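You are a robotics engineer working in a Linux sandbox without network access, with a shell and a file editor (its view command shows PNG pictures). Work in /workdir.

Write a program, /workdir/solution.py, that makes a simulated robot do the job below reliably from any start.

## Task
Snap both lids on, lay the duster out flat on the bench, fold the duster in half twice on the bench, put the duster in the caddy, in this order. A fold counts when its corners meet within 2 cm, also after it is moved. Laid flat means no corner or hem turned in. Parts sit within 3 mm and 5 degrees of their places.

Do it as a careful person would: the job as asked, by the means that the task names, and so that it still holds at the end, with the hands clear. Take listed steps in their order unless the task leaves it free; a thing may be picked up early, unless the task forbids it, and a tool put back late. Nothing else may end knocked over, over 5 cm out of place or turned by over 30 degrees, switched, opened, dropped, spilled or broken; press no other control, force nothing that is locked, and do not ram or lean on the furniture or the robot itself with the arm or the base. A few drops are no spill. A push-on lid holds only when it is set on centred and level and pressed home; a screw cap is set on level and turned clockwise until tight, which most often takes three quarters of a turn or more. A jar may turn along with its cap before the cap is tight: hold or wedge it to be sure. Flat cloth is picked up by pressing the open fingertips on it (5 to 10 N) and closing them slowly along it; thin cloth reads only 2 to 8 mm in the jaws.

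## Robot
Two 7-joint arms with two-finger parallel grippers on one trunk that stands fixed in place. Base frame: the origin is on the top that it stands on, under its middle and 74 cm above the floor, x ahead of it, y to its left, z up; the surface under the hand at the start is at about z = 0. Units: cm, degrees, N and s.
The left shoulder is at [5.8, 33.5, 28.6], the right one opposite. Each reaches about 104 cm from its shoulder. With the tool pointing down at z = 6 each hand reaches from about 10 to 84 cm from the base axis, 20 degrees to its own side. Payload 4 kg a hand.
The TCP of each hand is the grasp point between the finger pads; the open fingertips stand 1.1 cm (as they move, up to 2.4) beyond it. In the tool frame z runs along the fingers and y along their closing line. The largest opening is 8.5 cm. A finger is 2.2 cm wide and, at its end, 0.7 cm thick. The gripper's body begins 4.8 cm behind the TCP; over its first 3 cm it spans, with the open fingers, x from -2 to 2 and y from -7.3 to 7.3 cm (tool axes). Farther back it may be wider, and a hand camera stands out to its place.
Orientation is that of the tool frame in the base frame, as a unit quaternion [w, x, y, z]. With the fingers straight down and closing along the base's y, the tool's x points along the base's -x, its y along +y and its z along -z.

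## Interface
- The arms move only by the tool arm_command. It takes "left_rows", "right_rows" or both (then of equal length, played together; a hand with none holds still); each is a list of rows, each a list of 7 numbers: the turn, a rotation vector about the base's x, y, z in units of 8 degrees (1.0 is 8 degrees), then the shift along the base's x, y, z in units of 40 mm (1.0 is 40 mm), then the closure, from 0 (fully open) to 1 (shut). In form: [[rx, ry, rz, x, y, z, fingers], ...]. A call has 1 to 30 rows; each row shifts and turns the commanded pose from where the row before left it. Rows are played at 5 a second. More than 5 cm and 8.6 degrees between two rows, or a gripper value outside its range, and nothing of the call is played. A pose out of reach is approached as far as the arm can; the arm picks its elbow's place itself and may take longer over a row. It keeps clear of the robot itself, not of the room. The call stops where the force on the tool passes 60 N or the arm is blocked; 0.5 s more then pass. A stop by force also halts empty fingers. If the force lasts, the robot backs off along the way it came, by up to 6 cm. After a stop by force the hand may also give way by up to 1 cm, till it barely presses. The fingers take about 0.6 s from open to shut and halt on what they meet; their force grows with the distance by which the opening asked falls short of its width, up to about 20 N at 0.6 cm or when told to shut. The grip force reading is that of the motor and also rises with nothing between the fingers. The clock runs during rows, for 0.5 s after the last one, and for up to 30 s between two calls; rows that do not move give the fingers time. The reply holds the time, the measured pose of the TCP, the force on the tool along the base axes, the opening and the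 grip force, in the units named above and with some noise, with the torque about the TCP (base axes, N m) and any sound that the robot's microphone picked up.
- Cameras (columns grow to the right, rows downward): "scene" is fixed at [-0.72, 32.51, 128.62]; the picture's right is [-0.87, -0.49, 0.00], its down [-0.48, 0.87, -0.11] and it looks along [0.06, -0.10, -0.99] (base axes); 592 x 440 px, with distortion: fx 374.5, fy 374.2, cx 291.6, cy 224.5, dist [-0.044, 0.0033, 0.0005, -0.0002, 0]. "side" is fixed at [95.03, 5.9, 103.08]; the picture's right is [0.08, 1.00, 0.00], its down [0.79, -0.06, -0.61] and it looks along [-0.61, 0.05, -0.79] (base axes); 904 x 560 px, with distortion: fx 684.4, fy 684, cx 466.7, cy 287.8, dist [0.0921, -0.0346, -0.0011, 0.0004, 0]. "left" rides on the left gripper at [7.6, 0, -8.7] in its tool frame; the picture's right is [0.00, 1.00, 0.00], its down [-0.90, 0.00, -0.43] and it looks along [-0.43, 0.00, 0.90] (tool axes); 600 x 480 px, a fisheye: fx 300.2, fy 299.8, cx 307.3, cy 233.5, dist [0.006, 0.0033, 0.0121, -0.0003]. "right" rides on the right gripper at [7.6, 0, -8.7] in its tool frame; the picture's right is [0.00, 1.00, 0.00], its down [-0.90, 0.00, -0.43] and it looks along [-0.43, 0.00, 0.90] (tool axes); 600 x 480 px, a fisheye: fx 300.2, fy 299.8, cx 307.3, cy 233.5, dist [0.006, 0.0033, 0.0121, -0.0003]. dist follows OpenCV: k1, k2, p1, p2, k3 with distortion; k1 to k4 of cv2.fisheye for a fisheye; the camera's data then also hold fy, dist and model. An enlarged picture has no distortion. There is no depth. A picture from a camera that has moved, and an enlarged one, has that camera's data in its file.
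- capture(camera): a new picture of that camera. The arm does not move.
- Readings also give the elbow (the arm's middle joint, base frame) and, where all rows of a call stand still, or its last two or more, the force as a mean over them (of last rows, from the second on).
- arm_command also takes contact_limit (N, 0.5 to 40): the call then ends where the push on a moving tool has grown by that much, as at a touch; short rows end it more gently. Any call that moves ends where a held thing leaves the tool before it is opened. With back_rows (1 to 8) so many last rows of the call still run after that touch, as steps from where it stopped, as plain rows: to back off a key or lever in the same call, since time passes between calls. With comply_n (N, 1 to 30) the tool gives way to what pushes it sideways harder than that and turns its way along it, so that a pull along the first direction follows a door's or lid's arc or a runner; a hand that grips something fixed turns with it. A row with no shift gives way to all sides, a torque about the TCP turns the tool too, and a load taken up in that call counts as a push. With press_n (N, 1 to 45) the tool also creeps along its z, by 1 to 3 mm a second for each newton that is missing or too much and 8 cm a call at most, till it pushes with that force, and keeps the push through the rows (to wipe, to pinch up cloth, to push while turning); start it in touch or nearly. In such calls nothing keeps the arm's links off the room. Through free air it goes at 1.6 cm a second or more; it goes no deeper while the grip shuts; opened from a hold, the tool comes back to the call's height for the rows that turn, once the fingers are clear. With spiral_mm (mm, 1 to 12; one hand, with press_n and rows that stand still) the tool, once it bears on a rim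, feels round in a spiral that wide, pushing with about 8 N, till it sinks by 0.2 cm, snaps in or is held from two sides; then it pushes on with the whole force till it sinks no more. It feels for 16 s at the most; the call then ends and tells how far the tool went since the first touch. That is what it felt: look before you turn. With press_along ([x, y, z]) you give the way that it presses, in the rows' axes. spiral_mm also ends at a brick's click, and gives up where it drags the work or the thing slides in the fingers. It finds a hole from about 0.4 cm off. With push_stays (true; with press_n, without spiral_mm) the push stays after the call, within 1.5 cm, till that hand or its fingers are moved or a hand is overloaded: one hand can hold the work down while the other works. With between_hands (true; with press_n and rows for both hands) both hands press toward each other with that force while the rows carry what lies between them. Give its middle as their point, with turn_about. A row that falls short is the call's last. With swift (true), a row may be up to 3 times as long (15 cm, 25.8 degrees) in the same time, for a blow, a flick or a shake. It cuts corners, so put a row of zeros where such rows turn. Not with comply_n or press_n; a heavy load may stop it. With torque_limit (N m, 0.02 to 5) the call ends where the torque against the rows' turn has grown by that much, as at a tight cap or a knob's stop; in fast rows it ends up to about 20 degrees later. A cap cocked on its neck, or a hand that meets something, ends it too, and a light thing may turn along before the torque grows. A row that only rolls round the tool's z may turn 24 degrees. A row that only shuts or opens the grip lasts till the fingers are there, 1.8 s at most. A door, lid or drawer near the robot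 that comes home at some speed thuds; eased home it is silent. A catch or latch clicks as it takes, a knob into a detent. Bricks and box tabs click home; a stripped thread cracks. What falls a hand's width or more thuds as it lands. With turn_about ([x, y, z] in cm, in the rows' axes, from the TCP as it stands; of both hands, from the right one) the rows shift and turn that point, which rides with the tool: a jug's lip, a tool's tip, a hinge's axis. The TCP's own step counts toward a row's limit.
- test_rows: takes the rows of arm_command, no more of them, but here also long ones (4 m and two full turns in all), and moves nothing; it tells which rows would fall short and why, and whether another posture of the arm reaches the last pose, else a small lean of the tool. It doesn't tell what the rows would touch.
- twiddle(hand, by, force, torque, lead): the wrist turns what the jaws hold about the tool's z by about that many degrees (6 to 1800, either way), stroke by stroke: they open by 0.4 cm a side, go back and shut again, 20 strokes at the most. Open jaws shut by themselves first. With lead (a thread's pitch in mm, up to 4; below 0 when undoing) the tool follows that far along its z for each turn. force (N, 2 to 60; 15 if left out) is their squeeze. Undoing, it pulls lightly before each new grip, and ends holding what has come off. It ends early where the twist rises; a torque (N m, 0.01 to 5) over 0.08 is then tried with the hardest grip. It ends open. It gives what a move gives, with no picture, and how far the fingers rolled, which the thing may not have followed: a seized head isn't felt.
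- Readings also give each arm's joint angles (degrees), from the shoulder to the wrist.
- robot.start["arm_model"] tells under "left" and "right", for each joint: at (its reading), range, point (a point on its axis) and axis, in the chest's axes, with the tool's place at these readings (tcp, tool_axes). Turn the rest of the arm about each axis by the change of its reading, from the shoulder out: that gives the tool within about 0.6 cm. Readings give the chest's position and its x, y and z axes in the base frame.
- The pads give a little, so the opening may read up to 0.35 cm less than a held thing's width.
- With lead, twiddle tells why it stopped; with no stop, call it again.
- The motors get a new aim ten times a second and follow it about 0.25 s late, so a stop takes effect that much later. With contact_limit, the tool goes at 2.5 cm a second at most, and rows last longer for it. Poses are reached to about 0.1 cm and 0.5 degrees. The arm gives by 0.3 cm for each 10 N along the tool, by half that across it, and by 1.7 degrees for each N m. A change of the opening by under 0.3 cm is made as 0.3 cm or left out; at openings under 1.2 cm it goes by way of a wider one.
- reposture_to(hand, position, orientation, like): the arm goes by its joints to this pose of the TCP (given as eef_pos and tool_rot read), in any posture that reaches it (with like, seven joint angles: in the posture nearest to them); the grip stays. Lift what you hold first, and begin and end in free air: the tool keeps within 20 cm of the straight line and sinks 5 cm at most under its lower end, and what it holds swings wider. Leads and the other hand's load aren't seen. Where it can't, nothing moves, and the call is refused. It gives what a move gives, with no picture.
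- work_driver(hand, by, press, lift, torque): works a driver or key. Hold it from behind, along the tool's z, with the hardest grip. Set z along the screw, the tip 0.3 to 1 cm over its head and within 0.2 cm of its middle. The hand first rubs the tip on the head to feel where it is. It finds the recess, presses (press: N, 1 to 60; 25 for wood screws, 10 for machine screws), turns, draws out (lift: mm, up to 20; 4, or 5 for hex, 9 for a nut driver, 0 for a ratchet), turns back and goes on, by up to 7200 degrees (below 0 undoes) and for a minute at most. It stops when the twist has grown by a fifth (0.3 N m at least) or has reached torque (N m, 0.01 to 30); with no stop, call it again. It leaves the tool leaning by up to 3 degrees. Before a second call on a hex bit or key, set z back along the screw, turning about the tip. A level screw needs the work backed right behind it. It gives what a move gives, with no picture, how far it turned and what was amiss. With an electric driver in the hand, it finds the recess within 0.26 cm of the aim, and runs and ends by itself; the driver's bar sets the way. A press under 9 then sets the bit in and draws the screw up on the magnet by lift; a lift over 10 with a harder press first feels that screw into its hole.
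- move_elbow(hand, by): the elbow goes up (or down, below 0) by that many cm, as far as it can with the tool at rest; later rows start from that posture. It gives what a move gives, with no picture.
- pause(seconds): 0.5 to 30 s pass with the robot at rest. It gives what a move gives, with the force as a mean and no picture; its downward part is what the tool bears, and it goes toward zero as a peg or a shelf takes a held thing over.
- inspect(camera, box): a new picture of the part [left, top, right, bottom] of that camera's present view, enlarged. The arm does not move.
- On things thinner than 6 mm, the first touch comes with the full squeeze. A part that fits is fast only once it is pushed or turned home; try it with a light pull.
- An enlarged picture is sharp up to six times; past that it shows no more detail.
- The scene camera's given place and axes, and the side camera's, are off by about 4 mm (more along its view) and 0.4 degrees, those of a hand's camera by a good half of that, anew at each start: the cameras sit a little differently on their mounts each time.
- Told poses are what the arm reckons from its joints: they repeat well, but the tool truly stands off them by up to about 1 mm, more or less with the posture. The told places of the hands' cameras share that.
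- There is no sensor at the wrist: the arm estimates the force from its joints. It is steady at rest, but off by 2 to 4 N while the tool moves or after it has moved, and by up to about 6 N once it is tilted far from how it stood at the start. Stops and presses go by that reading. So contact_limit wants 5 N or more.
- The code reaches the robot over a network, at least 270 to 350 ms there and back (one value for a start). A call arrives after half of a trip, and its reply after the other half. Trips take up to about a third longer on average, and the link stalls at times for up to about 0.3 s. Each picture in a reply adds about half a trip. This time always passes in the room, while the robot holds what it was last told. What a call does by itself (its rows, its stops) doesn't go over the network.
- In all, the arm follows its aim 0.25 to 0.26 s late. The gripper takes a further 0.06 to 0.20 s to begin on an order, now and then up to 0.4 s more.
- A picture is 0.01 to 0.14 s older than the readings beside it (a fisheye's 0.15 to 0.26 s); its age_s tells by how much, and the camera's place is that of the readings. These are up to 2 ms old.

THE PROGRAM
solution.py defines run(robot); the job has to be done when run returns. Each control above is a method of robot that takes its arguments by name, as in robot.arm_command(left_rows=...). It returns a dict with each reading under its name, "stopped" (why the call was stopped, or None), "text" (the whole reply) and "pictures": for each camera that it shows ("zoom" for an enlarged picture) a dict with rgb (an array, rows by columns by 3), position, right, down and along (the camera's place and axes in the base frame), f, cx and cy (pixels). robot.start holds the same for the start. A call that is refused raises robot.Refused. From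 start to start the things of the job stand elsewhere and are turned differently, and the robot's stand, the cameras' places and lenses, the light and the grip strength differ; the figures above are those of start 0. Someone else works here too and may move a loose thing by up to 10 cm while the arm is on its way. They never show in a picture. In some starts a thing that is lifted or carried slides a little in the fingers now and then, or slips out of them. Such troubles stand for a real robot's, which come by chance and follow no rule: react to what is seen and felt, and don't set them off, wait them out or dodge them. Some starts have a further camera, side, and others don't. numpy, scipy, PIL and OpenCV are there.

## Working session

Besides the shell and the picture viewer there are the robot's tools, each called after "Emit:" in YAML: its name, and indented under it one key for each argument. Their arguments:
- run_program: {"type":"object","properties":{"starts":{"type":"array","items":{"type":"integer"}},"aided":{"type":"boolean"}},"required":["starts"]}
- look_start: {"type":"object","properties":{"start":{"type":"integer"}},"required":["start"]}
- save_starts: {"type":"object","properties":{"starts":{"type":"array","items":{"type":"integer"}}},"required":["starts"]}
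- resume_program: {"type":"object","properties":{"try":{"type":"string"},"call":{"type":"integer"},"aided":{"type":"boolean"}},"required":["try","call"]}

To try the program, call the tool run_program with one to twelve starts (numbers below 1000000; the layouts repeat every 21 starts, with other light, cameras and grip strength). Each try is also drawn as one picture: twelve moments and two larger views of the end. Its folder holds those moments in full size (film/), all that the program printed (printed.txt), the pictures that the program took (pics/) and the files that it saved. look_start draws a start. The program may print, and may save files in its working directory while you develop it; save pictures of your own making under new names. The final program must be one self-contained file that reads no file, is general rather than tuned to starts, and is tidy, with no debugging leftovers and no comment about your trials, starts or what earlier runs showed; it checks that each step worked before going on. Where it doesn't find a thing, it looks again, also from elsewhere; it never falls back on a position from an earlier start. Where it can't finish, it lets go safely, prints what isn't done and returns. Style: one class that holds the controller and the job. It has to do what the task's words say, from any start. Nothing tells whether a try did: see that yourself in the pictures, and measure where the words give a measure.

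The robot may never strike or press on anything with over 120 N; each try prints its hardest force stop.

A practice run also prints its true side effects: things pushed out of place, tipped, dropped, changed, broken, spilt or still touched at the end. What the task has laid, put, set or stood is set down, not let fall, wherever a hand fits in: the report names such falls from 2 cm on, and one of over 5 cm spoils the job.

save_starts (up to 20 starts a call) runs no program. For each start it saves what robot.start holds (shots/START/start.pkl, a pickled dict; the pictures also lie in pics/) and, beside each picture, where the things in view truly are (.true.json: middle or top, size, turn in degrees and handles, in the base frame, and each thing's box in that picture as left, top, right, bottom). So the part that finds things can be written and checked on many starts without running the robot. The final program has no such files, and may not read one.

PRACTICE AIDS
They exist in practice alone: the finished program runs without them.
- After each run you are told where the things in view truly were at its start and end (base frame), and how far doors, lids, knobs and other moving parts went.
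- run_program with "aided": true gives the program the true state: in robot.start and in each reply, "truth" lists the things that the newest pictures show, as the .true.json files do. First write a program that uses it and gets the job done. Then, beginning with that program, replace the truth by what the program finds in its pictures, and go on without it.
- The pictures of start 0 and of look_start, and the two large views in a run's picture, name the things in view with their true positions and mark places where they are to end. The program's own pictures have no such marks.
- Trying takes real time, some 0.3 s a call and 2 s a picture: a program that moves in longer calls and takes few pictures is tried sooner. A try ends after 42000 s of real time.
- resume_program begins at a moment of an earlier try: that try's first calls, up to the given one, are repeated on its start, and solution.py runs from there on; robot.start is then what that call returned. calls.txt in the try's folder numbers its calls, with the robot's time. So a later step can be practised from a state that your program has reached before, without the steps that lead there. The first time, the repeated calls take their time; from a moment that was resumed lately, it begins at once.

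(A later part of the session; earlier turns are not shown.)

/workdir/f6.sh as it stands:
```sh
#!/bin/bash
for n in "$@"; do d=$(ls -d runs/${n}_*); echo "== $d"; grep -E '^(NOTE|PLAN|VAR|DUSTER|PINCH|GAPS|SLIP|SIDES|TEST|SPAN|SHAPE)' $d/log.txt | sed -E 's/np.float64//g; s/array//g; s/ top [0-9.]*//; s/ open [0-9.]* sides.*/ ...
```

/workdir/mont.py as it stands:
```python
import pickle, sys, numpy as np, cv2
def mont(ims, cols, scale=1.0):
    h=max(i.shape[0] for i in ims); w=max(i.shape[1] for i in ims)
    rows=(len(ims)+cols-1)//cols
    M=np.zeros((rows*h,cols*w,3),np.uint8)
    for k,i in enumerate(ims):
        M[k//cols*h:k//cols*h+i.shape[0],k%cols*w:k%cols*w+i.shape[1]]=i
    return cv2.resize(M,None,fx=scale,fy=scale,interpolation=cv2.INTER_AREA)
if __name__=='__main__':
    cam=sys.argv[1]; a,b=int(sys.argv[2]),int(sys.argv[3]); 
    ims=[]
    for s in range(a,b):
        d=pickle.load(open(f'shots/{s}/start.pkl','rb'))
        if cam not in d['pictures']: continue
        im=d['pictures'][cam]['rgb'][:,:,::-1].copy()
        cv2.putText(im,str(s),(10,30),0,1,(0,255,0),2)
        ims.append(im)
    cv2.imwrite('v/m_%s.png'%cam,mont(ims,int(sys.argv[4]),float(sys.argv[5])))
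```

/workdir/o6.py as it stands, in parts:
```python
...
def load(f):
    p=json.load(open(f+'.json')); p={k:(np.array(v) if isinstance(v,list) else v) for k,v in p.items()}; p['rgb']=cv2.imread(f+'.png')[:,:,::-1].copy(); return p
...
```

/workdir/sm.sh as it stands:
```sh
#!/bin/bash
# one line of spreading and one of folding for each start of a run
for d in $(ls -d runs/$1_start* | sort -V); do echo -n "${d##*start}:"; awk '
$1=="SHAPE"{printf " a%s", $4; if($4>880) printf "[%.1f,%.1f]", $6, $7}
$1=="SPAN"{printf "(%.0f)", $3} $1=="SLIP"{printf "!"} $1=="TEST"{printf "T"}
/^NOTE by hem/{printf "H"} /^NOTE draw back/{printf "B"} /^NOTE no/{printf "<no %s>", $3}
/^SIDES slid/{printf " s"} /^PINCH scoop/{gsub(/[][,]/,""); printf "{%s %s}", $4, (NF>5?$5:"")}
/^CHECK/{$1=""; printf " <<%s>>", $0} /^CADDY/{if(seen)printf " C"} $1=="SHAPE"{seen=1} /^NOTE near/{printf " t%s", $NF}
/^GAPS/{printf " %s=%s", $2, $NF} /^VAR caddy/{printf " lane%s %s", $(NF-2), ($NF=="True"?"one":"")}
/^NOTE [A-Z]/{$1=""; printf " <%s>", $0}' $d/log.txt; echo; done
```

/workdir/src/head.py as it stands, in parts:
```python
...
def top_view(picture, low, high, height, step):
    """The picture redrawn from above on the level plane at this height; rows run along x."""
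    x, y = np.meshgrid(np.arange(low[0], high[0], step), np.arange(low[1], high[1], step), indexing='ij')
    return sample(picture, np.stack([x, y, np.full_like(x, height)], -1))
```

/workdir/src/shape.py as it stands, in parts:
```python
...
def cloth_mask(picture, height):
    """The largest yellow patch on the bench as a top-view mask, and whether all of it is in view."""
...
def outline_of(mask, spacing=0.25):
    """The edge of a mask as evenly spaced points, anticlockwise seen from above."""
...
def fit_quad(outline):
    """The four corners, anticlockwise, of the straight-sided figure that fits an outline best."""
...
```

Emit:
run_program:
  starts: [66,70,72,73,74,75,76,79,80,81,82,83]
  aided: true

```text
start 66: the program ran to its end; ended at 577 s after 202 calls; force stops 0; side effects: none; picture: runs/077_start66/film.png
truly, at the start (base frame, cm): pot lid middle [19.8, -43.4, 3.0], turned 97.0 degrees; pot lid middle [17.2, -22.3, 3.0], turned 97.0 degrees; duster middle [31.4, -6.4, 2.2], its own corners [[35.5, 0.4, 0.1], [40.6, -8.9, 0.1], [28.4, -4.2, 5.1], [23.4, 2.6, 0.1]], 20% lying open; bench top [16.5, 25.0, 0.0], turned -90.0 degrees; caddy top [33.0, -31.1, 0.6], turned -83.0 degrees; yellow plug middle [35.8, 65.5, 2.1], turned 90.0 degrees; yellow lead middle [45.3, 69.3, 1.7]; yellow plug middle [35.8, 73.0, 2.1], turned 90.0 degrees; caddy middle [29.4, -31.5, 2.3], turned 97.0 degrees
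truly, at the end (base frame, cm): pot lid middle [18.9, -36.4, 4.7], turned 100.0 degrees; pot lid middle [18.0, -29.3, 4.7], turned 52.0 degrees; duster middle [32.6, -31.2, 1.0], its own corners [[40.8, -37.8, 1.0], [40.6, -37.4, 1.5], [40.8, -38.0, 0.7], [40.7, -38.0, 0.9]], 26% lying open; bench top [16.5, 25.0, 0.0], turned -90.0 degrees; caddy top [33.0, -31.1, 0.6], turned -83.0 degrees; caddy middle [29.4, -31.5, 2.3], turned 97.0 degrees; yellow plug middle [35.8, 65.5, 2.1], turned 90.0 degrees; yellow lead middle [45.3, 69.3, 1.7]; yellow plug middle [35.8, 73.0, 2.1], turned 90.0 degrees; red plug middle [35.8, 77.5, 2.1], turned 90.0 degrees; red lead middle [45.3, 81.2, 1.7]
The job is done.

start 70: the program ran to its end; ended at 648 s after 239 calls; force stops 0; side effects: none; picture: runs/077_start70/film.png
truly, at the start (base frame, cm): pot lid middle [20.1, -13.1, 3.0], turned 7.0 degrees; pot lid middle [41.1, -10.3, 3.0], turned 7.0 degrees; duster middle [32.0, 6.6, 1.9], its own corners [[39.3, 11.2, 0.1], [40.6, 1.4, 0.2], [30.8, 10.8, 4.0], [25.3, 15.1, 0.5]], 20% lying open; bench top [16.5, 35.0, 0.0], turned -90.0 degrees; caddy top [32.5, -26.2, 0.6], turned -173.0 degrees; yellow plug middle [35.8, 75.5, 2.1], turned 90.0 degrees; yellow lead middle [45.3, 79.3, 1.7]; yellow plug middle [35.8, 83.0, 2.1], turned 90.0 degrees; red plug middle [35.8, 87.5, 2.1], turned 90.0 degrees; caddy middle [32.0, -22.6, 2.3], turned 7.0 degrees; red lead middle [45.3, 91.2, 1.7]; red plug middle [35.8, 95.0, 2.1], turned 90.0 degrees
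truly, at the end (base frame, cm): pot lid middle [27.2, -12.2, 4.7], turned 9.0 degrees; pot lid middle [34.3, -11.3, 4.7], turned 12.0 degrees; duster middle [33.4, -26.8, 1.1], its own corners [[41.8, -32.8, 1.2], [39.9, -33.2, 0.7], [41.5, -32.6, 0.8], [41.7, -32.6, 1.0]], 25% lying open; bench top [16.5, 35.0, 0.0], turned -90.0 degrees; caddy top [32.6, -26.3, 0.6], turned -173.0 degrees; caddy middle [32.2, -22.7, 2.3], turned 7.0 degrees; yellow plug middle [35.8, 75.5, 2.1], turned 90.0 degrees; yellow lead middle [45.3, 79.3, 1.7]
The job is done.

start 72: the program ran to its end; ended at 521 s after 192 calls; force stops 0; side effects: none; picture: runs/077_start72/film.png
truly, at the start (base frame, cm): pot lid middle [22.3, -14.6, 3.0], turned 16.0 degrees; pot lid middle [42.7, -8.7, 3.0], turned 16.0 degrees; duster middle [28.5, 5.2, 1.9], its own corners [[34.4, 6.4, 0.1], [36.9, -1.2, 0.5], [24.2, 9.9, 1.2], [26.1, 16.3, 0.2]], 21% lying open; bench top [16.5, 35.0, 0.0], turned -90.0 degrees; caddy top [36.6, -25.7, 0.6], turned -164.0 degrees; caddy middle [35.6, -22.2, 2.3], turned 16.0 degrees; yellow plug middle [35.8, 75.5, 2.1], turned 90.0 degrees; yellow lead middle [45.3, 79.3, 1.7]; yellow plug middle [35.8, 83.0, 2.1], turned 90.0 degrees; red plug middle [35.8, 87.5, 2.1], turned 90.0 degrees; red lead middle [45.3, 91.2, 1.7]
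truly, at the end (base frame, cm): pot lid middle [29.1, -12.6, 4.7], turned 19.0 degrees; pot lid middle [36.0, -10.6, 4.7], turned 19.0 degrees; duster middle [37.4, -26.3, 1.1], its own corners [[46.2, -30.7, 0.7], [46.4, -30.7, 0.9], [46.8, -30.3, 1.0], [46.2, -30.6, 1.2]], 25% lying open; bench top [16.5, 35.0, 0.0], turned -90.0 degrees; caddy top [36.6, -25.7, 0.6], turned -164.0 degrees; caddy middle [35.6, -22.2, 2.3], turned 16.0 degrees; yellow plug middle [35.8, 75.5, 2.1], turned 90.0 degrees; yellow lead middle [45.3, 79.3, 1.7]; yellow plug middle [35.8, 83.0, 2.1], turned 90.0 degrees
The job is done.

start 73: the program ran to its end; ended at 1168 s after 421 calls; force stops 0; side effects: none; picture: runs/077_start73/film.png
truly, at the start (base frame, cm): pot lid middle [18.0, -21.8, 3.0], turned 55.0 degrees; pot lid middle [30.1, -4.4, 3.0], turned 55.0 degrees; duster middle [26.5, 4.6, 2.0], its own corners [[33.1, 10.0, 0.1], [34.8, -0.4, 0.1], [28.0, 7.9, 4.7], [23.2, 13.1, 0.1]], 19% lying open; bench top [16.5, 35.0, 0.0], turned -90.0 degrees; caddy top [36.1, -21.5, 0.6], turned -125.0 degrees; yellow plug middle [35.8, 75.5, 2.1], turned 90.0 degrees; yellow lead middle [45.3, 79.3, 1.7]; yellow plug middle [35.8, 83.0, 2.1], turned 90.0 degrees; caddy middle [33.1, -19.4, 2.3], turned 55.0 degrees; red plug middle [35.8, 87.5, 2.1], turned 90.0 degrees; red lead middle [45.3, 91.2, 1.7]; red plug middle [35.8, 95.0, 2.1], turned 90.0 degrees
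truly, at the end (base frame, cm): pot lid middle [22.1, -16.0, 4.7], turned 58.0 degrees; pot lid middle [26.2, -10.1, 4.7], turned 54.0 degrees; duster middle [35.3, -21.5, 1.0], its own corners [[38.2, -31.6, 0.8], [37.9, -31.4, 1.0], [37.7, -31.2, 1.6], [37.9, -31.7, 0.7]], 26% lying open; bench top [16.5, 35.0, 0.0], turned -90.0 degrees; caddy top [36.1, -21.4, 0.6], turned -125.0 degrees; caddy middle [33.2, -19.4, 2.3], turned 55.0 degrees; yellow plug middle [35.8, 75.5, 2.1], turned 90.0 degrees; yellow lead middle [45.3, 79.3, 1.7]; yellow plug middle [35.8, 83.0, 2.1], turned 90.0 degrees
The job is done.

start 74: the program ran to its end; ended at 502 s after 182 calls; force stops 0; side effects: none; picture: runs/077_start74/film.png
truly, at the start (base frame, cm): pot lid middle [39.8, -36.8, 3.0], turned 171.0 degrees; pot lid middle [18.8, -33.6, 3.0], turned 171.0 degrees; duster middle [24.1, 7.5, 2.1], its own corners [[30.2, 10.9, 0.1], [34.1, 3.1, 0.1], [24.0, 9.7, 5.5], [22.3, 14.6, 0.1]], 20% lying open; bench top [16.5, 35.0, 0.0], turned -90.0 degrees; caddy top [31.4, -20.7, 0.6], turned -9.0 degrees; yellow plug middle [35.8, 75.5, 2.1], turned 90.0 degrees; yellow lead middle [45.3, 79.3, 1.7]; yellow plug middle [35.8, 83.0, 2.1], turned 90.0 degrees; caddy middle [30.9, -24.3, 2.3], turned 171.0 degrees; red plug middle [35.8, 87.5, 2.1], turned 90.0 degrees
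truly, at the end (base frame, cm): pot lid middle [32.8, -35.7, 4.7], turned 132.0 degrees; pot lid middle [25.7, -34.7, 4.7], turned 168.0 degrees; duster middle [30.3, -21.1, 1.0], its own corners [[37.0, -29.3, 1.3], [37.3, -28.9, 0.7], [37.3, -29.0, 1.0], [37.3, -29.2, 1.1]], 27% lying open; bench top [16.5, 35.0, 0.0], turned -90.0 degrees; caddy top [31.4, -20.8, 0.6], turned -8.0 degrees; caddy middle [30.9, -24.3, 2.3], turned 172.0 degrees; yellow plug middle [35.8, 75.5, 2.1], turned 90.0 degrees; yellow lead middle [45.3, 79.3, 1.7]; yellow plug middle [35.8, 83.0, 2.1], turned 90.0 degrees
The job is done.

start 75: the program ran to its end; ended at 868 s after 323 calls; force stops 0; side effects: none; picture: runs/077_start75/film.png
truly, at the start (base frame, cm): pot lid middle [39.5, -37.0, 3.0], turned 159.0 degrees; pot lid middle [19.7, -29.4, 3.0], turned 159.0 degrees; duster middle [26.7, 4.8, 2.4], its own corners [[30.7, 8.7, 0.1], [35.9, 2.5, 0.1], [22.3, 7.9, 5.1], [17.0, 8.1, 0.4]], 19% lying open; bench top [16.5, 35.0, 0.0], turned -90.0 degrees; caddy top [34.8, -19.5, 0.6], turned -21.0 degrees; yellow plug middle [35.8, 75.5, 2.1], turned 90.0 degrees; caddy middle [33.5, -22.9, 2.3], turned 159.0 degrees; yellow lead middle [45.3, 79.3, 1.7]; yellow plug middle [35.8, 83.0, 2.1], turned 90.0 degrees
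truly, at the end (base frame, cm): pot lid middle [33.0, -34.5, 4.7], turned 133.0 degrees; pot lid middle [26.2, -31.9, 4.7], turned 158.0 degrees; duster middle [35.6, -21.2, 1.2], its own corners [[40.9, -29.3, 0.8], [41.1, -29.1, 1.0], [41.1, -29.4, 1.3], [40.7, -29.2, 0.7]], 25% lying open; bench top [16.5, 35.0, 0.0], turned -90.0 degrees; caddy top [34.8, -19.5, 0.6], turned -21.0 degrees; caddy middle [33.5, -22.9, 2.3], turned 159.0 degrees; yellow plug middle [35.8, 75.5, 2.1], turned 90.0 degrees; yellow lead middle [45.3, 79.3, 1.7]
The job is done.

start 76: the program ran to its end; ended at 796 s after 284 calls; force stops 0; side effects: none; picture: runs/077_start76/film.png
truly, at the start (base frame, cm): pot lid middle [38.2, -43.3, 3.0], turned 165.0 degrees; pot lid middle [17.8, -37.7, 3.0], turned 165.0 degrees; duster middle [23.6, -5.3, 2.1], its own corners [[27.3, 0.0, 0.1], [33.7, -6.8, 0.1], [17.6, -1.9, 1.5], [13.8, -1.8, 0.1]], 19% lying open; bench top [16.5, 25.0, 0.0], turned -90.0 degrees; caddy top [31.8, -26.4, 0.6], turned -15.0 degrees; caddy middle [30.9, -29.9, 2.3], turned 165.0 degrees; yellow plug middle [35.8, 65.5, 2.1], turned 90.0 degrees
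truly, at the end (base frame, cm): pot lid middle [31.5, -41.5, 4.7], turned -156.0 degrees; pot lid middle [24.5, -39.6, 4.7], turned 168.0 degrees; duster middle [30.7, -26.3, 1.0], its own corners [[36.0, -35.3, 1.9], [36.1, -35.3, 1.6], [35.9, -35.5, 1.5], [35.7, -35.6, 1.4]], 26% lying open; bench top [16.5, 25.0, 0.0], turned -90.0 degrees; caddy top [31.9, -26.4, 0.6], turned -15.0 degrees; caddy middle [30.9, -29.9, 2.3], turned 165.0 degrees; yellow plug middle [35.8, 65.5, 2.1], turned 90.0 degrees; yellow lead middle [45.3, 69.3, 1.7]; yellow plug middle [35.8, 73.0, 2.1], turned 90.0 degrees; red plug middle [35.8, 77.5, 2.1], turned 90.0 degrees; red lead middle [45.3, 81.2, 1.7]
The job is done.

start 79: the program ran to its end; ended at 576 s after 206 calls; force stops 0; side effects: none; picture: runs/077_start79/film.png
truly, at the start (base frame, cm): pot lid middle [28.1, -27.5, 3.0], turned 122.0 degrees; pot lid middle [16.7, -9.7, 3.0], turned 123.0 degrees; duster middle [32.0, 10.1, 2.1], its own corners [[38.5, 11.9, 0.1], [41.6, 5.8, 0.4], [22.8, 13.4, 0.1], [28.1, 20.5, 0.1]], 21% lying open; bench top [16.5, 35.0, 0.0], turned -90.0 degrees; caddy top [34.7, -10.8, 0.7], turned -58.0 degrees; caddy middle [31.7, -12.7, 2.4], turned 122.0 degrees; yellow plug middle [35.8, 75.5, 2.1], turned 90.0 degrees; yellow lead middle [45.3, 79.3, 1.7]
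truly, at the end (base frame, cm): pot lid middle [24.4, -21.6, 4.7], turned 121.0 degrees; pot lid middle [20.5, -15.6, 4.7], turned 38.0 degrees; duster middle [34.3, -10.8, 1.0], its own corners [[35.4, -21.1, 0.9], [35.5, -21.2, 0.7], [35.4, -21.2, 1.2], [35.6, -21.3, 1.0]], 26% lying open; bench top [16.5, 35.0, 0.0], turned -90.0 degrees; caddy top [34.7, -10.8, 0.6], turned -58.0 degrees; caddy middle [31.7, -12.7, 2.3], turned 122.0 degrees; yellow plug middle [35.8, 75.5, 2.1], turned 90.0 degrees; yellow lead middle [45.3, 79.3, 1.7]; yellow plug middle [35.8, 83.0, 2.1], turned 90.0 degrees
The job is done.

start 80: the program ran to its end; ended at 556 s after 206 calls; force stops 0; side effects: none; picture: runs/077_start80/film.png
truly, at the start (base frame, cm): pot lid middle [21.8, -9.7, 3.0], turned 4.0 degrees; pot lid middle [42.9, -8.3, 3.0], turned 4.0 degrees; duster middle [29.3, 10.9, 2.1], its own corners [[32.3, 15.9, 0.1], [38.3, 9.9, 0.1], [26.6, 12.4, 5.8], [24.0, 19.0, 0.1]], 19% lying open; bench top [16.5, 35.0, 0.0], turned -90.0 degrees; caddy top [33.3, -23.6, 0.6], turned -176.0 degrees; yellow plug middle [35.8, 75.5, 2.1], turned 90.0 degrees; yellow lead middle [45.3, 79.3, 1.7]; caddy middle [33.1, -20.0, 2.3], turned 4.0 degrees; yellow plug middle [35.8, 83.0, 2.1], turned 90.0 degrees; red plug middle [35.8, 87.5, 2.1], turned 90.0 degrees; red lead middle [45.3, 91.2, 1.7]; red plug middle [35.8, 95.0, 2.1], turned 90.0 degrees; listening rig middle [35.5, 94.5, 7.7], turned 90.0 degrees
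truly, at the end (base frame, cm): pot lid middle [28.8, -9.2, 4.7], turned 4.0 degrees; pot lid middle [36.0, -8.7, 4.7], turned -1.0 degrees; duster middle [33.9, -24.3, 1.0], its own corners [[42.3, -30.2, 0.7], [41.7, -31.1, 1.8], [42.3, -30.9, 0.9], [42.2, -30.4, 0.8]], 27% lying open; bench top [16.5, 35.0, 0.0], turned -90.0 degrees; caddy top [33.4, -23.6, 0.6], turned -176.0 degrees; caddy middle [33.1, -20.0, 2.3], turned 4.0 degrees; yellow plug middle [35.8, 75.5, 2.1], turned 90.0 degrees; yellow lead middle [45.3, 79.3, 1.7]; yellow plug middle [35.8, 83.0, 2.1], turned 90.0 degrees
The job is done.

start 81: the program ran to its end; ended at 802 s after 271 calls; force stops 0; side effects: none; picture: runs/077_start81/film.png
truly, at the start (base frame, cm): pot lid middle [17.8, -24.4, 3.0], turned 1.0 degrees; pot lid middle [39.0, -24.0, 3.0], turned 1.0 degrees; duster middle [33.7, 0.2, 2.0], its own corners [[38.1, 6.0, 0.1], [44.3, -0.3, 0.2], [26.0, 0.9, 0.2], [25.3, 6.3, 0.1]], 21% lying open; bench top [16.5, 30.0, 0.0], turned -90.0 degrees; caddy top [28.7, -38.8, 0.6], turned -179.0 degrees; yellow plug middle [35.8, 70.5, 2.1], turned 90.0 degrees; yellow lead middle [45.3, 74.3, 1.7]; yellow plug middle [35.8, 78.0, 2.1], turned 90.0 degrees; red plug middle [35.8, 82.5, 2.1], turned 90.0 degrees; red lead middle [45.3, 86.2, 1.7]
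truly, at the end (base frame, cm): pot lid middle [24.8, -24.3, 4.7], turned 0.0 degrees; pot lid middle [32.0, -24.1, 4.7], turned -5.0 degrees; duster middle [29.9, -38.3, 1.2], its own corners [[37.5, -44.5, 1.0], [37.4, -44.3, 0.9], [37.3, -44.2, 0.7], [37.5, -44.5, 1.2]], 24% lying open; bench top [16.5, 30.0, 0.0], turned -90.0 degrees; caddy top [28.7, -38.8, 0.6], turned -179.0 degrees; caddy middle [28.6, -35.2, 2.3], turned 1.0 degrees; yellow plug middle [35.8, 70.5, 2.1], turned 90.0 degrees; yellow lead middle [45.3, 74.3, 1.7]; yellow plug middle [35.8, 78.0, 2.1], turned 90.0 degrees; red plug middle [35.8, 82.5, 2.1], turned 90.0 degrees
Stopped: the duster lies out of reach. Not done: lay the duster out flat; fold it in half; fold it in half again; put it in the caddy.

start 82: the program ran to its end; ended at 574 s after 208 calls; force stops 0; side effects: none; picture: runs/077_start82/film.png
truly, at the start (base frame, cm): pot lid middle [26.9, -27.2, 3.0], turned 82.0 degrees; pot lid middle [29.7, -6.2, 3.0], turned 82.0 degrees; duster middle [35.9, 5.6, 1.9], its own corners [[41.9, 9.0, 0.1], [46.3, 2.3, 0.1], [29.1, 7.1, 0.1], [32.7, 15.5, 0.1]], 25% lying open; bench top [16.5, 35.0, 0.0], turned -90.0 degrees; caddy top [42.8, -18.7, 0.6], turned -98.0 degrees; yellow plug middle [35.8, 75.5, 2.1], turned 90.0 degrees; yellow lead middle [45.3, 79.3, 1.7]; yellow plug middle [35.8, 83.0, 2.1], turned 90.0 degrees; caddy middle [39.2, -18.2, 2.3], turned 82.0 degrees; red plug middle [35.8, 87.5, 2.1], turned 90.0 degrees; red lead middle [45.3, 91.2, 1.7]
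truly, at the end (base frame, cm): pot lid middle [27.8, -20.3, 4.7], turned 78.0 degrees; pot lid middle [28.8, -13.1, 4.7], turned 85.0 degrees; duster middle [42.6, -19.5, 1.0], its own corners [[49.8, -27.4, 1.3], [49.6, -27.2, 1.0], [49.6, -27.4, 0.8], [49.2, -27.3, 2.4]], 26% lying open; bench top [16.5, 35.0, 0.0], turned -90.0 degrees; caddy top [42.8, -18.7, 0.6], turned -98.0 degrees; caddy middle [39.2, -18.2, 2.3], turned 82.0 degrees; yellow plug middle [35.8, 75.5, 2.1], turned 90.0 degrees; yellow lead middle [45.3, 79.3, 1.7]
The job is done.

start 83: the program ran to its end; ended at 591 s after 205 calls; force stops 0; side effects: none; picture: runs/077_start83/film.png
truly, at the start (base frame, cm): pot lid middle [20.1, -14.0, 3.0], turned 22.0 degrees; pot lid middle [39.8, -6.2, 3.0], turned 22.0 degrees; duster middle [31.4, 10.5, 2.2], its own corners [[35.5, 17.6, 0.1], [40.8, 8.0, 0.1], [28.2, 12.7, 5.0], [23.1, 18.7, 0.1]], 20% lying open; bench top [16.5, 35.0, 0.0], turned -90.0 degrees; caddy top [35.3, -23.6, 0.6], turned -158.0 degrees; caddy middle [34.0, -20.3, 2.3], turned 22.0 degrees; yellow plug middle [35.8, 75.5, 2.1], turned 90.0 degrees
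truly, at the end (base frame, cm): pot lid middle [26.6, -11.4, 4.7], turned 26.0 degrees; pot lid middle [33.3, -8.7, 4.7], turned 25.0 degrees; duster middle [36.5, -23.7, 1.0], its own corners [[46.1, -27.7, 1.4], [46.3, -27.5, 1.0], [46.1, -28.0, 0.9], [46.0, -28.1, 0.7]], 26% lying open; bench top [16.5, 35.0, 0.0], turned -90.0 degrees; caddy top [35.3, -23.6, 0.6], turned -158.0 degrees; caddy middle [34.0, -20.3, 2.3], turned 22.0 degrees; yellow plug middle [35.8, 75.5, 2.1], turned 90.0 degrees; yellow lead middle [45.3, 79.3, 1.7]
The job is done.
```

```bash
cd /workdir; ./sm.sh 077 | sed 's/np.float64//g; s/np.True_/T/; s/array//' | cut -c1-700; cat runs/077*/printed.txt; grep -c "leant" runs/077*/log.txt | grep -v ":0"
```

```text
66: a183 a310(16) a541(26) a705(28) a751H{0.21 0.21} a994[0.9,0.7] s{0.21 0.21} t1.0 t1.0 fold1=0.7 << 1 0.6>> s{0.29 0.29} t2.3 t2.3 fold2=0.9 << 2 0.32>> C s{0.4 0.4} hang=1.0 laid=1.0 stow=1.0 << stow ((0.32), T, ([15.9, 15.5, 15.6, 15.2]))>> C
70: a184 a344 a323 a320(22) a654(21) a660 a487(24) a858(26) a869H{0.16 0.19} a993[0.7,0.6] s{0.16 0.19} t1.0 t1.1 fold1=0.7 << 1 0.72>> s{0.26 0.26} t2.0 t2.0 fold2=1.3 << 2 0.39>> C s{0.38 0.38} hang=1.3 laid=1.3 stow=2.0 << stow ((0.92), T, ([16.1, 13.9, 15.7, 15.6]))>> C
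72: a198 a305 a431(16) a473(29) a884[1.3,4.2]H{0.2 0.2} a994[0.7,0.5] s{0.2 0.15} t1.0 t1.0 fold1=0.5 << 1 0.53>> s s{0.28 0.28} t2.1 t2.2 fold2=1.1 << 2 0.36>> C s{0.41 0.43} hang=0.8 laid=0.8 stow=0.8 << stow ((0.68), T, ([16. , 14.4, 15.8, 15.6]))>> C
73: a173 a416(20)! a274 a333(20) a273(20) a458 a520(18) a716(27) a789(26) a879B<no slide> a878! a243 a363(25) a836(29) a844(33)! a357 a453(16) a491(23) a789(20) a718(22) a788(28) a860H{0.24 0.2} a981[0.9,0.6] s{0.2 0.2} t1.0 t1.0 fold1=1.1 << 1 0.6>> s{0.36 0.29} t2.5 t2.7 fold2=0.9 << 2 0.34>> C s{0.43 0.48} hang=0.7 laid=0.8 stow=1.0 << stow ((0.4), T, ([15.4, 15.6, 15.4, 16. ]))>> C
74: a185 a352(15) a642(29) a857H{0.17 0.23} a996[0.7,0.6] s{0.17 0.2} t1.0 t1.1 fold1=0.6 << 1 0.88>> s{0.29 0.23} t2.0 t2.0 fold2=0.9 << 2 0.49>> C s{0.41 0.43} hang=0.6 laid=0.7 stow=0.8 << stow ((0.38), T, ([15.6, 16. , 15.5, 15.9]))>> C
75: a178 a309(19) a355 a391(14) a555(18) a565 a568(25) a873(28) a870(28) a787 a757(29) a815(30) a827(29) a865H{0.21 0.21} a991[0.7,0.7] s{0.15 0.21} t1.0 t1.0 fold1=0.8 << 1 0.61>> s{0.25 0.25} t2.0 t2.0 fold2=0.9 << 2 0.6>> C s{0.4 0.44} hang=0.5 laid=0.5 stow=0.7 << stow ((1.13), T, ([13.5, 15.8, 16.1, 16.4]))>> C
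76: a195 a300(27) a835H{0.15 0.18} a982[1.1,0.7]H < Wipe>{0.22 0.18} a998[0.7,0.5] s{0.18 0.18} t1.9 t1.6 fold1=1.2 << 1 0.82>><no slide> << 2 None>> a504(30) a516(30) a820H{0.15 0.18} a989[1.3,0.9]H < Wipe>{0.15 0.18} a999[0.6,0.5] s{0.18 0.18} t1.1 t2.3 fold1=1.3 << 1 0.72>> s{0.3 0.3} t2.0 t2.0 fold2=0.6 << 2 0.45>> C s{0.44 0.41} hang=0.8 laid=0.9 stow=0.7 << stow ((0.59), T, ([15.7, 15.5, 15.4, 16.2]))>> C
79: a193 a297(18) a360(28) a647(28) a833H{0.2 0.2} a978[0.7,0.5] s{0.2 0.2} t1.2 t1.7 fold1=0.8 << 1 0.59>> s{0.29 0.29} t2.4 t2.0 fold2=1.5 << 2 0.33>> C s s{0.4 0.53} hang=1.5 laid=1.6 stow=0.5 << stow ((0.54), T, ([15. , 15.5, 15.6, 16.1]))>> C
80: a179 a374(17) a736(21) a555T(25) a481(26) a896[1.1,2.5]H{0.21 0.16} a991[0.7,0.5] s{0.21 0.16} t1.0 t1.0 fold1=0.6 << 1 0.71>> s{0.28 0.28} t2.5 t2.5 fold2=1.7 << 2 1.01>> C s{0.44 0.44} hang=0.9 laid=0.9 stow=1.5 << stow ((0.67), T, ([16. , 15.3, 16.3, 15.8]))>> C
81: a180 a359(13) a321(26) a477(17) a680(23) a811(26) a800T(26) a746H{0.26 0.19} a899[0.5,3.0](29) a857H{0.16 0.16} a1000[0.6,0.8] s{0.16 0.16} t1.0 t1.0 fold1=0.3 << 1 0.61>> s{0.29 0.26} t2.1 t2.4 fold2=1.2 << 2 0.37>> C sTTT{0.38 0.45} hang=0.4 laid=0.3 stow=0.6 << stow ((1.48), T, ([16.6, 12.9, 15.9, 16.1]))>> a245TTTTTTTTTTTTTTTTTTTTTTTTTTTTTTTTTTTTTTTTTTTTTTTT
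82: a242 a300(21) a617(24) a775 a779(28) a857H{0.19 0.19} a989[0.6,0.5] s{0.15 0.15} t1.0 t1.0 fold1=0.6 << 1 0.8>> s{0.25 0.25} t2.0 t2.0 fold2=1.6 << 2 0.32>> C s{0.4 0.43} hang=0.7 laid=0.6 stow=1.7 << stow ((0.4), T, ([15.3, 16. , 15.9, 16. ]))>> C
83: a178 a339(16) a585(28) a870H{0.2 0.29} a988[1.1,0.8]H < Wipe>{0.2 0.2} a992[0.6,0.5] s{0.15 0.24} t1.0 t1.8 fold1=0.9 << 1 0.72>> s{0.24 0.29} t2.0 t2.0 fold2=0.9 << 2 0.34>> C s{0.44 0.44} hang=0.9 laid=1.0 stow=0.8 << stow ((0.41), T, ([16. , 15.7, 15.5, 15.4]))>> C
The job is done.
The job is done.
The job is done.
The job is done.
The job is done.
The job is done.
The job is done.
The job is done.
The job is done.
Stopped: the duster lies out of reach. Not done: lay the duster out flat; fold it in half; fold it in half again; put it in the caddy.
The job is done.
The job is done.
```

```bash
cd /workdir; cat > st.py <<'EOF'
import sys, glob, pickle, cv2, numpy as np, solution as S
from mont import mont
I = []
for d in sys.argv[1:]:
    for f in sorted(glob.glob(f'runs/{d}/v*_stow.pkl'))[-1:]:
        p = pickle.load(open(f, 'rb')); pic = p['pic']
        o = S.outline_of(S.cloth_mask(pic, 1.2)[0]); m = o.mean(0)
        col, _ = S.top_view(pic, m - 12, m + 12, 1.2, 0.06); im = np.ascontiguousarray(col.clip(0, 255).astype(np.uint8)[:, :, ::-1])
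        px = lambda q: (int((q[1] - m[1] + 12) / 0.06), int((q[0] - m[0] + 12) / 0.06))
        q = S.fit_quad(o); cv2.polylines(im, [np.array([px(a) for a in q])], True, (0, 0, 0), 1)
        for c in (p['truth'][0]['own_corners'] if p['truth'] else []): cv2.circle(im, px(c), 2, (255, 0, 0), -1)
        cv2.putText(im, d, (5, 20), 0, 0.6, (255, 255, 255), 1); I.append(im[:398, :398])
cv2.imwrite('v/p.png', mont(I, 4, 1.0))
EOF
python3 st.py 077_start70 077_start81 077_start75 077_start72 072_start58 072_start56 072_start60 077_start82; grep -E "^GAPS" runs/077_start70/log.txt runs/077_start81/log.txt| cut -c1-200; grep -B6 -A3 "no slide" runs/077_start76/log.txt | cut -c1-220
```

```text
runs/077_start70/log.txt:GAPS fold1 along [ 0.4 -0.2 -0.5  0.3] across [-15.7  15.3  15.8 -15.5] z [0.1 0.1 0.5 0.7] top 0.8 max 0.7
runs/077_start70/log.txt:GAPS fold2 along [ 0.4 -0.4 -0.1  0.2] across [-0.  -0.2  0.1  0.2] z [1.1 0.1 0.6 0.8] top 1.8 max 1.3
runs/077_start70/log.txt:GAPS hang along [ 0.1 -0.2 -0.   0.1] across [ 0.  -0.3  0.   0.2] z [19.5 18.2 18.7 19.3] top 19.5 max 1.3
runs/077_start70/log.txt:GAPS laid along [-0.  -0.1 -0.   0.1] across [-0.  -0.2 -0.   0.3] z [4.3 3.  3.6 4.1] top 4.4 max 1.3
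runs/077_start70/log.txt:GAPS stow along [ 0.6 -1.4  0.3  0.5] across [-0.1 -0.2  0.2  0.1] z [1.2 0.7 0.8 1. ] top 2.5 max 2.0
runs/077_start81/log.txt:GAPS fold1 along [ 0.3 -0.2 -0.3  0.1] across [-15.7  15.6  15.7 -15.5] z [1.1 0.2 0.1 0.9] top 1.1 max 0.3
runs/077_start81/log.txt:GAPS fold2 along [ 0.2  0.1  0.3 -0.7] across [-0.2  0.   0.3 -0.2] z [0.3 0.2 0.1 0.6] top 1.6 max 1.2
runs/077_start81/log.txt:GAPS hang along [ 0.   0.1  0.  -0.2] across [-0.   0.1 -0.  -0. ] z [19.4 19.2 19.  19.3] top 19.4 max 0.4
runs/077_start81/log.txt:GAPS laid along [ 0.   0.1  0.1 -0.2] across [-0.1  0.   0.  -0. ] z [4.2 4.1 3.9 4.1] top 4.2 max 0.3
runs/077_start81/log.txt:GAPS stow along [ 0.1 -0.  -0.1  0.1] across [-0.1  0.1  0.2 -0.1] z [1.  0.9 0.7 1.2] top 2.9 max 0.6
DUSTER off own [[21.7, 22.9, 0.8], [21.6, 22.5, 0.8], [27.5, -8.4, 0.9], [26.9, -7.7, 1.6]] open 0.52 top 1.7 sides 0.4 31.5 1.2 31.0 diag 31.8 30.7
  . t=372.6 (693s) L [35.5, 7.9, 35.0] y-180 l0 F[1, 1, 0] w8.51 g0.1 R [38.0, -21.0, 26.2] y-270 l0 F[0, -2, 1] w8.51 g0.1 
GAPS fold1 along [ 2.7  2.8 -3.1 -2.5] across [-15.6 -15.2  15.7  15. ] z [0.8 0.8 0.9 1.6] top 1.7 max 1.2
SIDES [32.  15.7 31.9 15.6]
CHECK 1 0.82
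  . t=376.1 (696s) L [35.0, 3.8, 29.5] y-260 l0 F[1, -1, 0] w8.51 g0.0 OFF26.1 R [35.1, -6.2, 24.0] y-80 l0 F[1, -1, 0] w8.51 g0.1 OFF33.7 right hand out of reach, approached as far as the arm can: row 10 (row 10: the ar
NOTE no slide [False, False, False, False, False, False, False, False, False, False, False, False, False]
CHECK 2 None
  . t=378.4 (698s) L [32.5, 9.0, 35.0] y-180 l0 F[-2, 0, 2] w8.51 g0.0 R [38.0, -21.1, 26.0] y-202 l0 F[1, -2, 1] w8.51 g0.0 
DUSTER look own [[21.7, 22.9, 0.8], [21.6, 22.5, 0.8], [27.5, -8.4, 0.9], [26.9, -7.7, 1.6]] open 0.52 top 1.7 sides 0.4 31.5 1.2 31.0 diag 31.8 30.7
```

View /workdir/v/p.png

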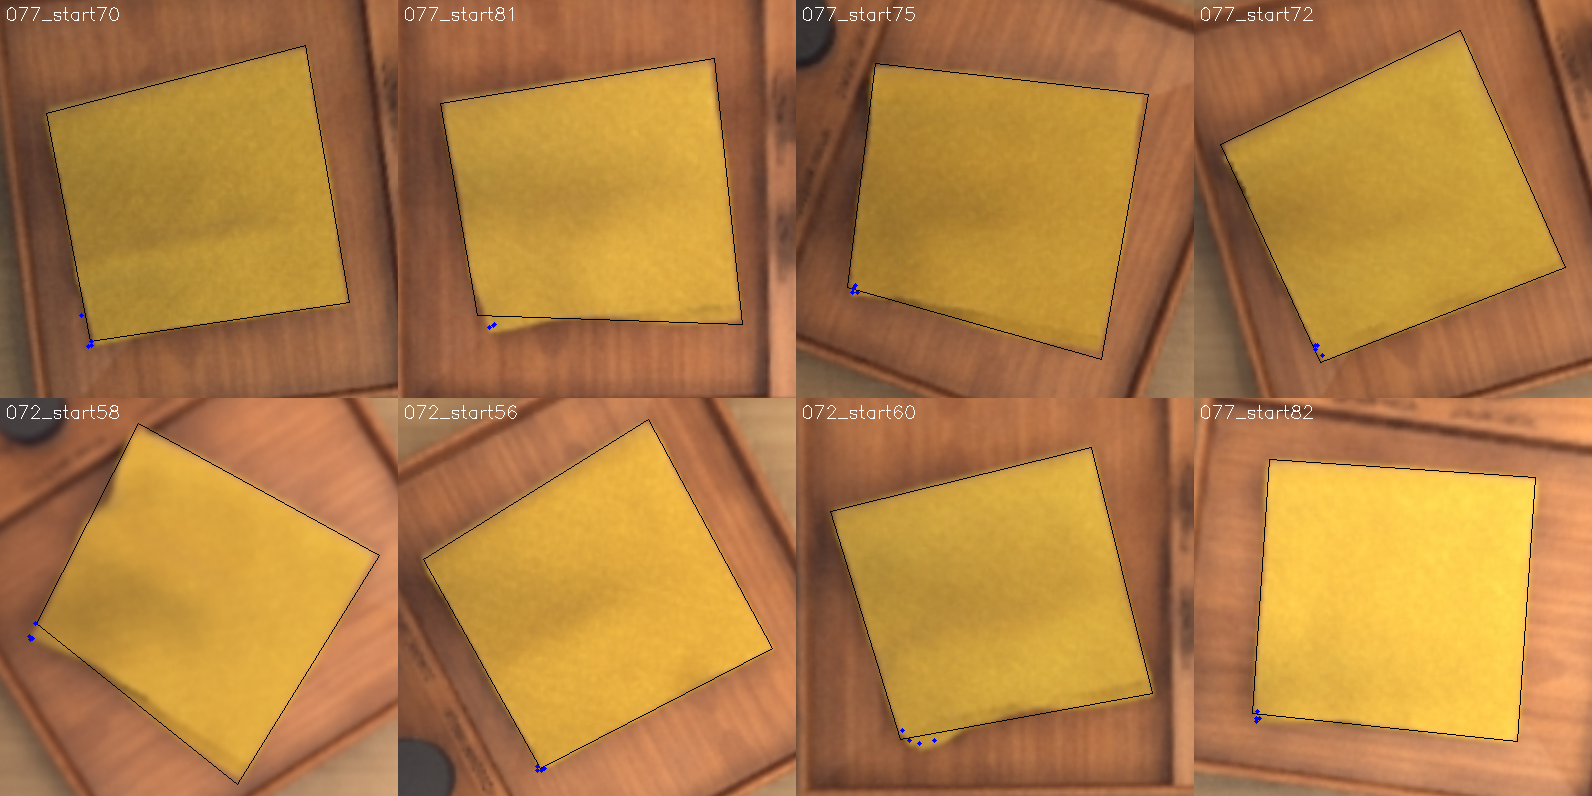

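```bash
cd /workdir; cat > ls.py <<'EOF'
import sys, glob, re, ast, numpy as np
A = []
for d in sorted(sum((glob.glob(f'runs/{r}_start*') for r in sys.argv[1:]), [])):
    own = lambda l: np.array(ast.literal_eval(re.search(r'own (\[\[.*?\]\])', l)[1])); vec = lambda l, k: np.array(re.search(k + r' \[(.*?)\]', l)[1].split(), float)
    for l in open(d + '/log.txt'):
        if l.startswith('DUSTER slid'): slid = own(l)
        if l.startswith('DUSTER shut'): shut = own(l)
        if l.startswith('GAPS fold1'): top1 = set(np.argsort(slid[:, 0])[2:])
        if l.startswith('GAPS fold2'):
            far = set(np.argsort(slid[:, 0])[2:]); order = sorted(range(4), key=lambda k: (k in far, (k in top1) != (k in far)))
            f2 = vec(l, 'along')[order]; x2 = vec(l, 'across')[order]
        if l.startswith('GAPS hang'): hz = vec(l, ' z')[order]; hx = vec(l, 'across')[order]; sl = slid[order]; sh = shut[order]
        if l.startswith('GAPS stow'):
            st = vec(l, 'along')[order]; z = vec(l, ' z')[order]; r = lambda v: (v - v[3]).round(1)[:3]
            print(d[5:], 'fold2', r(f2), 'x', r(x2), 'slid', sl[:, 0].mean().round(1), sl[:, 2], 'hang', r(hz), 'tab', (hz.mean() - 16.6).round(1), 'stow', r(st), 'z', z, l.split()[-3], l.split()[-1]); A.append([r(f2), r(hz), r(st)])
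print(np.mean(A, 0).round(2), np.std(A, 0).round(2))
EOF
python3 ls.py 072 077 | sed 's/  */ /g'
```

```text
072_start42 fold2 [-0.6 -0.6 -0.4] x [ 0.1 -0.1 0. ] slid 57.9 [0.3 0.5 0.6 0.7] hang [-0.9 -0.6 -0.3] tab 2.6 stow [-0.1 0. 0. ] z [1. 1.2 1.3 1.5] 2.8 0.5
072_start43 fold2 [0.8 0.6 0.5] x [0. 0.2 0.4] slid 58.6 [-0.5 0.4 0.5 0.6] hang [0. 0.1 0.1] tab 2.4 stow [ 0.1 0. -0.1] z [0.7 1.1 1.2 1.4] 2.5 0.7
072_start44 fold2 [0. 0.1 0. ] x [-1.4 -1. -1. ] slid 58.6 [-0.3 -0.2 0. 0.2] hang [-0.3 -0.2 -0.1] tab 2.5 stow [0.1 0.2 0.1] z [1.1 1.2 1.3 1.4] 2.2 1.1
072_start46 fold2 [ 0.3 -0.3 0.1] x [ 0.3 -0.4 -1.1] slid 57.9 [-1. 0.3 0.9 1.1] hang [-0.5 -0.6 -0.2] tab 2.2 stow [ 0.3 0.2 -0.1] z [0.7 1. 1.2 1.5] 2.8 1.7
072_start48 fold2 [0.3 0.3 0.6] x [0.1 0.1 0.6] slid 58.5 [-0.7 -0.5 0.2 0.6] hang [-0.5 -0.2 0. ] tab 2.8 stow [0.2 0.2 0.4] z [0.7 0.9 1. 1.5] 2.1 0.8
072_start50 fold2 [0.7 0.5 0.7] x [-0.7 -0.3 -0.1] slid 57.8 [-0.2 1. 1. 2.1] hang [-0.4 -0.2 0. ] tab 2.3 stow [ 0.1 -0.1 0.1] z [0.9 1.6 1.5 2.3] 2.4 1.7
072_start52 fold2 [0.5 0.2 0.9] x [ 0.5 -0.2 0.2] slid 57.8 [-0.8 0.2 0.5 0.7] hang [-0.4 -0.3 0.3] tab 2.4 stow [0.1 0. 0.3] z [0.7 0.9 1.3 1.4] 2.3 0.7
072_start56 fold2 [0.4 0.3 0.5] x [ 0.2 -0.2 0.1] slid 58.1 [-0.6 0. 0.1 0.5] hang [-0.4 -0.1 0.2] tab 2.3 stow [-0.3 -0.1 0. ] z [0.7 0.9 1. 1.2] 2.4 0.6
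072_start57 fold2 [0.3 0.5 0.5] x [0.1 0.1 0.3] slid 58.0 [-0.3 0. 0.5 0.5] hang [-0.3 0. 0.2] tab 2.2 stow [0.2 0.1 0.1] z [0.7 0.9 1.1 1.2] 2.5 0.5
072_start58 fold2 [-0.2 0.3 0.2] x [-0.2 0.1 -0.2] slid 58.3 [-0.5 -0.3 0.3 0.8] hang [-0.5 -0.3 0. ] tab 3.1 stow [-0.9 0. 0.1] z [0.7 0.7 1.3 1.6] 3.0 1.3
072_start60 fold2 [1.4 1.1 0.7] x [0.4 0.2 0.2] slid 58.5 [-0.6 0.5 0.6 0.9] hang [-0.5 -0.1 -0.1] tab 3.2 stow [0.6 0.8 0.6] z [1.1 1.8 1.9 2.2] 2.6 2.3
077_start66 fold2 [-0.2 -0.2 0.1] x [-0.6 -0.7 -0.4] slid 58.0 [-0.9 -0.8 -0.5 0.2] hang [-0.6 -0.4 -0.1] tab 2.4 stow [0.2 0.1 0.2] z [0.7 0.9 1. 1.5] 2.7 1.0
077_start70 fold2 [-0.8 -0.5 -0.2] x [-0.2 0.1 0.2] slid 57.6 [0.1 0.6 0.8 1.1] hang [-1.3 -0.8 -0.2] tab 2.3 stow [-2. -0.3 -0.1] z [0.7 0.8 1. 1.2] 2.5 2.0
077_start72 fold2 [0.7 0.8 1. ] x [ 0.2 -0.1 0. ] slid 57.9 [-0.6 -0.1 0.2 0.5] hang [-0.1 0.4 0.7] tab 2.4 stow [0. 0.2 0.7] z [0.7 0.9 1. 1.2] 2.8 0.8
077_start73 fold2 [0.2 0.6 0. ] x [-0.3 -0.1 -0.1] slid 58.4 [-1.3 -0.5 -0.1 0.5] hang [-0.4 0.1 -0.1] tab 2.9 stow [0.4 0.6 0.2] z [0.7 0.8 1. 1.6] 2.4 1.0
077_start74 fold2 [0.3 0.3 0.5] x [0.6 0.3 0.2] slid 58.4 [-0.4 0.1 0.4 0.6] hang [-0.5 -0.2 0.1] tab 2.4 stow [0.2 0.3 0.3] z [0.7 1. 1.1 1.3] 2.4 0.8
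077_start75 fold2 [0.6 0.7 0.7] x [0.4 0.1 0.3] slid 58.5 [-0.4 -0.3 -0.1 0.4] hang [-0.1 0.2 0.3] tab 2.7 stow [-0.5 -0.2 -0.1] z [0.7 0.8 1. 1.3] 3.0 0.7
077_start76 fold2 [0. 0.1 0. ] x [-0.3 -0.1 0. ] slid 58.0 [0.2 0.2 0.3 0.9] hang [-0.7 -0.4 -0.2] tab 2.2 stow [-0.2 -0. 0.1] z [1.4 1.5 1.6 1.9] 2.4 0.7
077_start79 fold2 [-1.3 -0.4 0.2] x [0. 0.2 0.2] slid 58.2 [0.1 0.1 0.2 0.5] hang [-1.1 -0.6 -0.1] tab 2.7 stow [0.1 0. 0.3] z [0.7 0.9 1. 1.2] 2.4 0.5
077_start80 fold2 [0.8 0.6 0.9] x [1. 0.6 0.3] slid 58.4 [-0.3 0. 0.1 1.2] hang [-0.1 0.1 0.5] tab 3.1 stow [0.7 0.6 0.7] z [0.7 0.8 0.9 1.8] 2.3 1.5
077_start81 fold2 [1. 0.8 0.9] x [0.5 0.2 0. ] slid 58.2 [-0.6 -0.3 0.2 0.5] hang [-0.3 -0.1 0.1] tab 2.6 stow [-0.2 -0.1 0. ] z [0.7 0.9 1. 1.2] 2.9 0.6
077_start82 fold2 [0.5 0.6 0.9] x [0.1 0.3 0. ] slid 58.4 [-0.6 -0.5 0. 1.5] hang [-0.4 -0.2 0.3] tab 2.7 stow [0.5 0.4 0.7] z [0.8 1. 1.3 2.4] 2.5 1.7
077_start83 fold2 [-0.1 0.1 0.5] x [-0.4 -0.3 0.2] slid 58.2 [-0.7 -0.5 -0.1 0.4] hang [-0.7 -0.3 0.1] tab 2.8 stow [-0.2 -0.1 0.3] z [0.7 0.9 1. 1.4] 2.0 0.8
[[ 0.24 0.28 0.43]
 [-0.48 -0.2 0.07]
 [-0.03 0.12 0.21]] [[0.59 0.44 0.39]
 [0.3 0.28 0.24]
 [0.54 0.27 0.26]]
```

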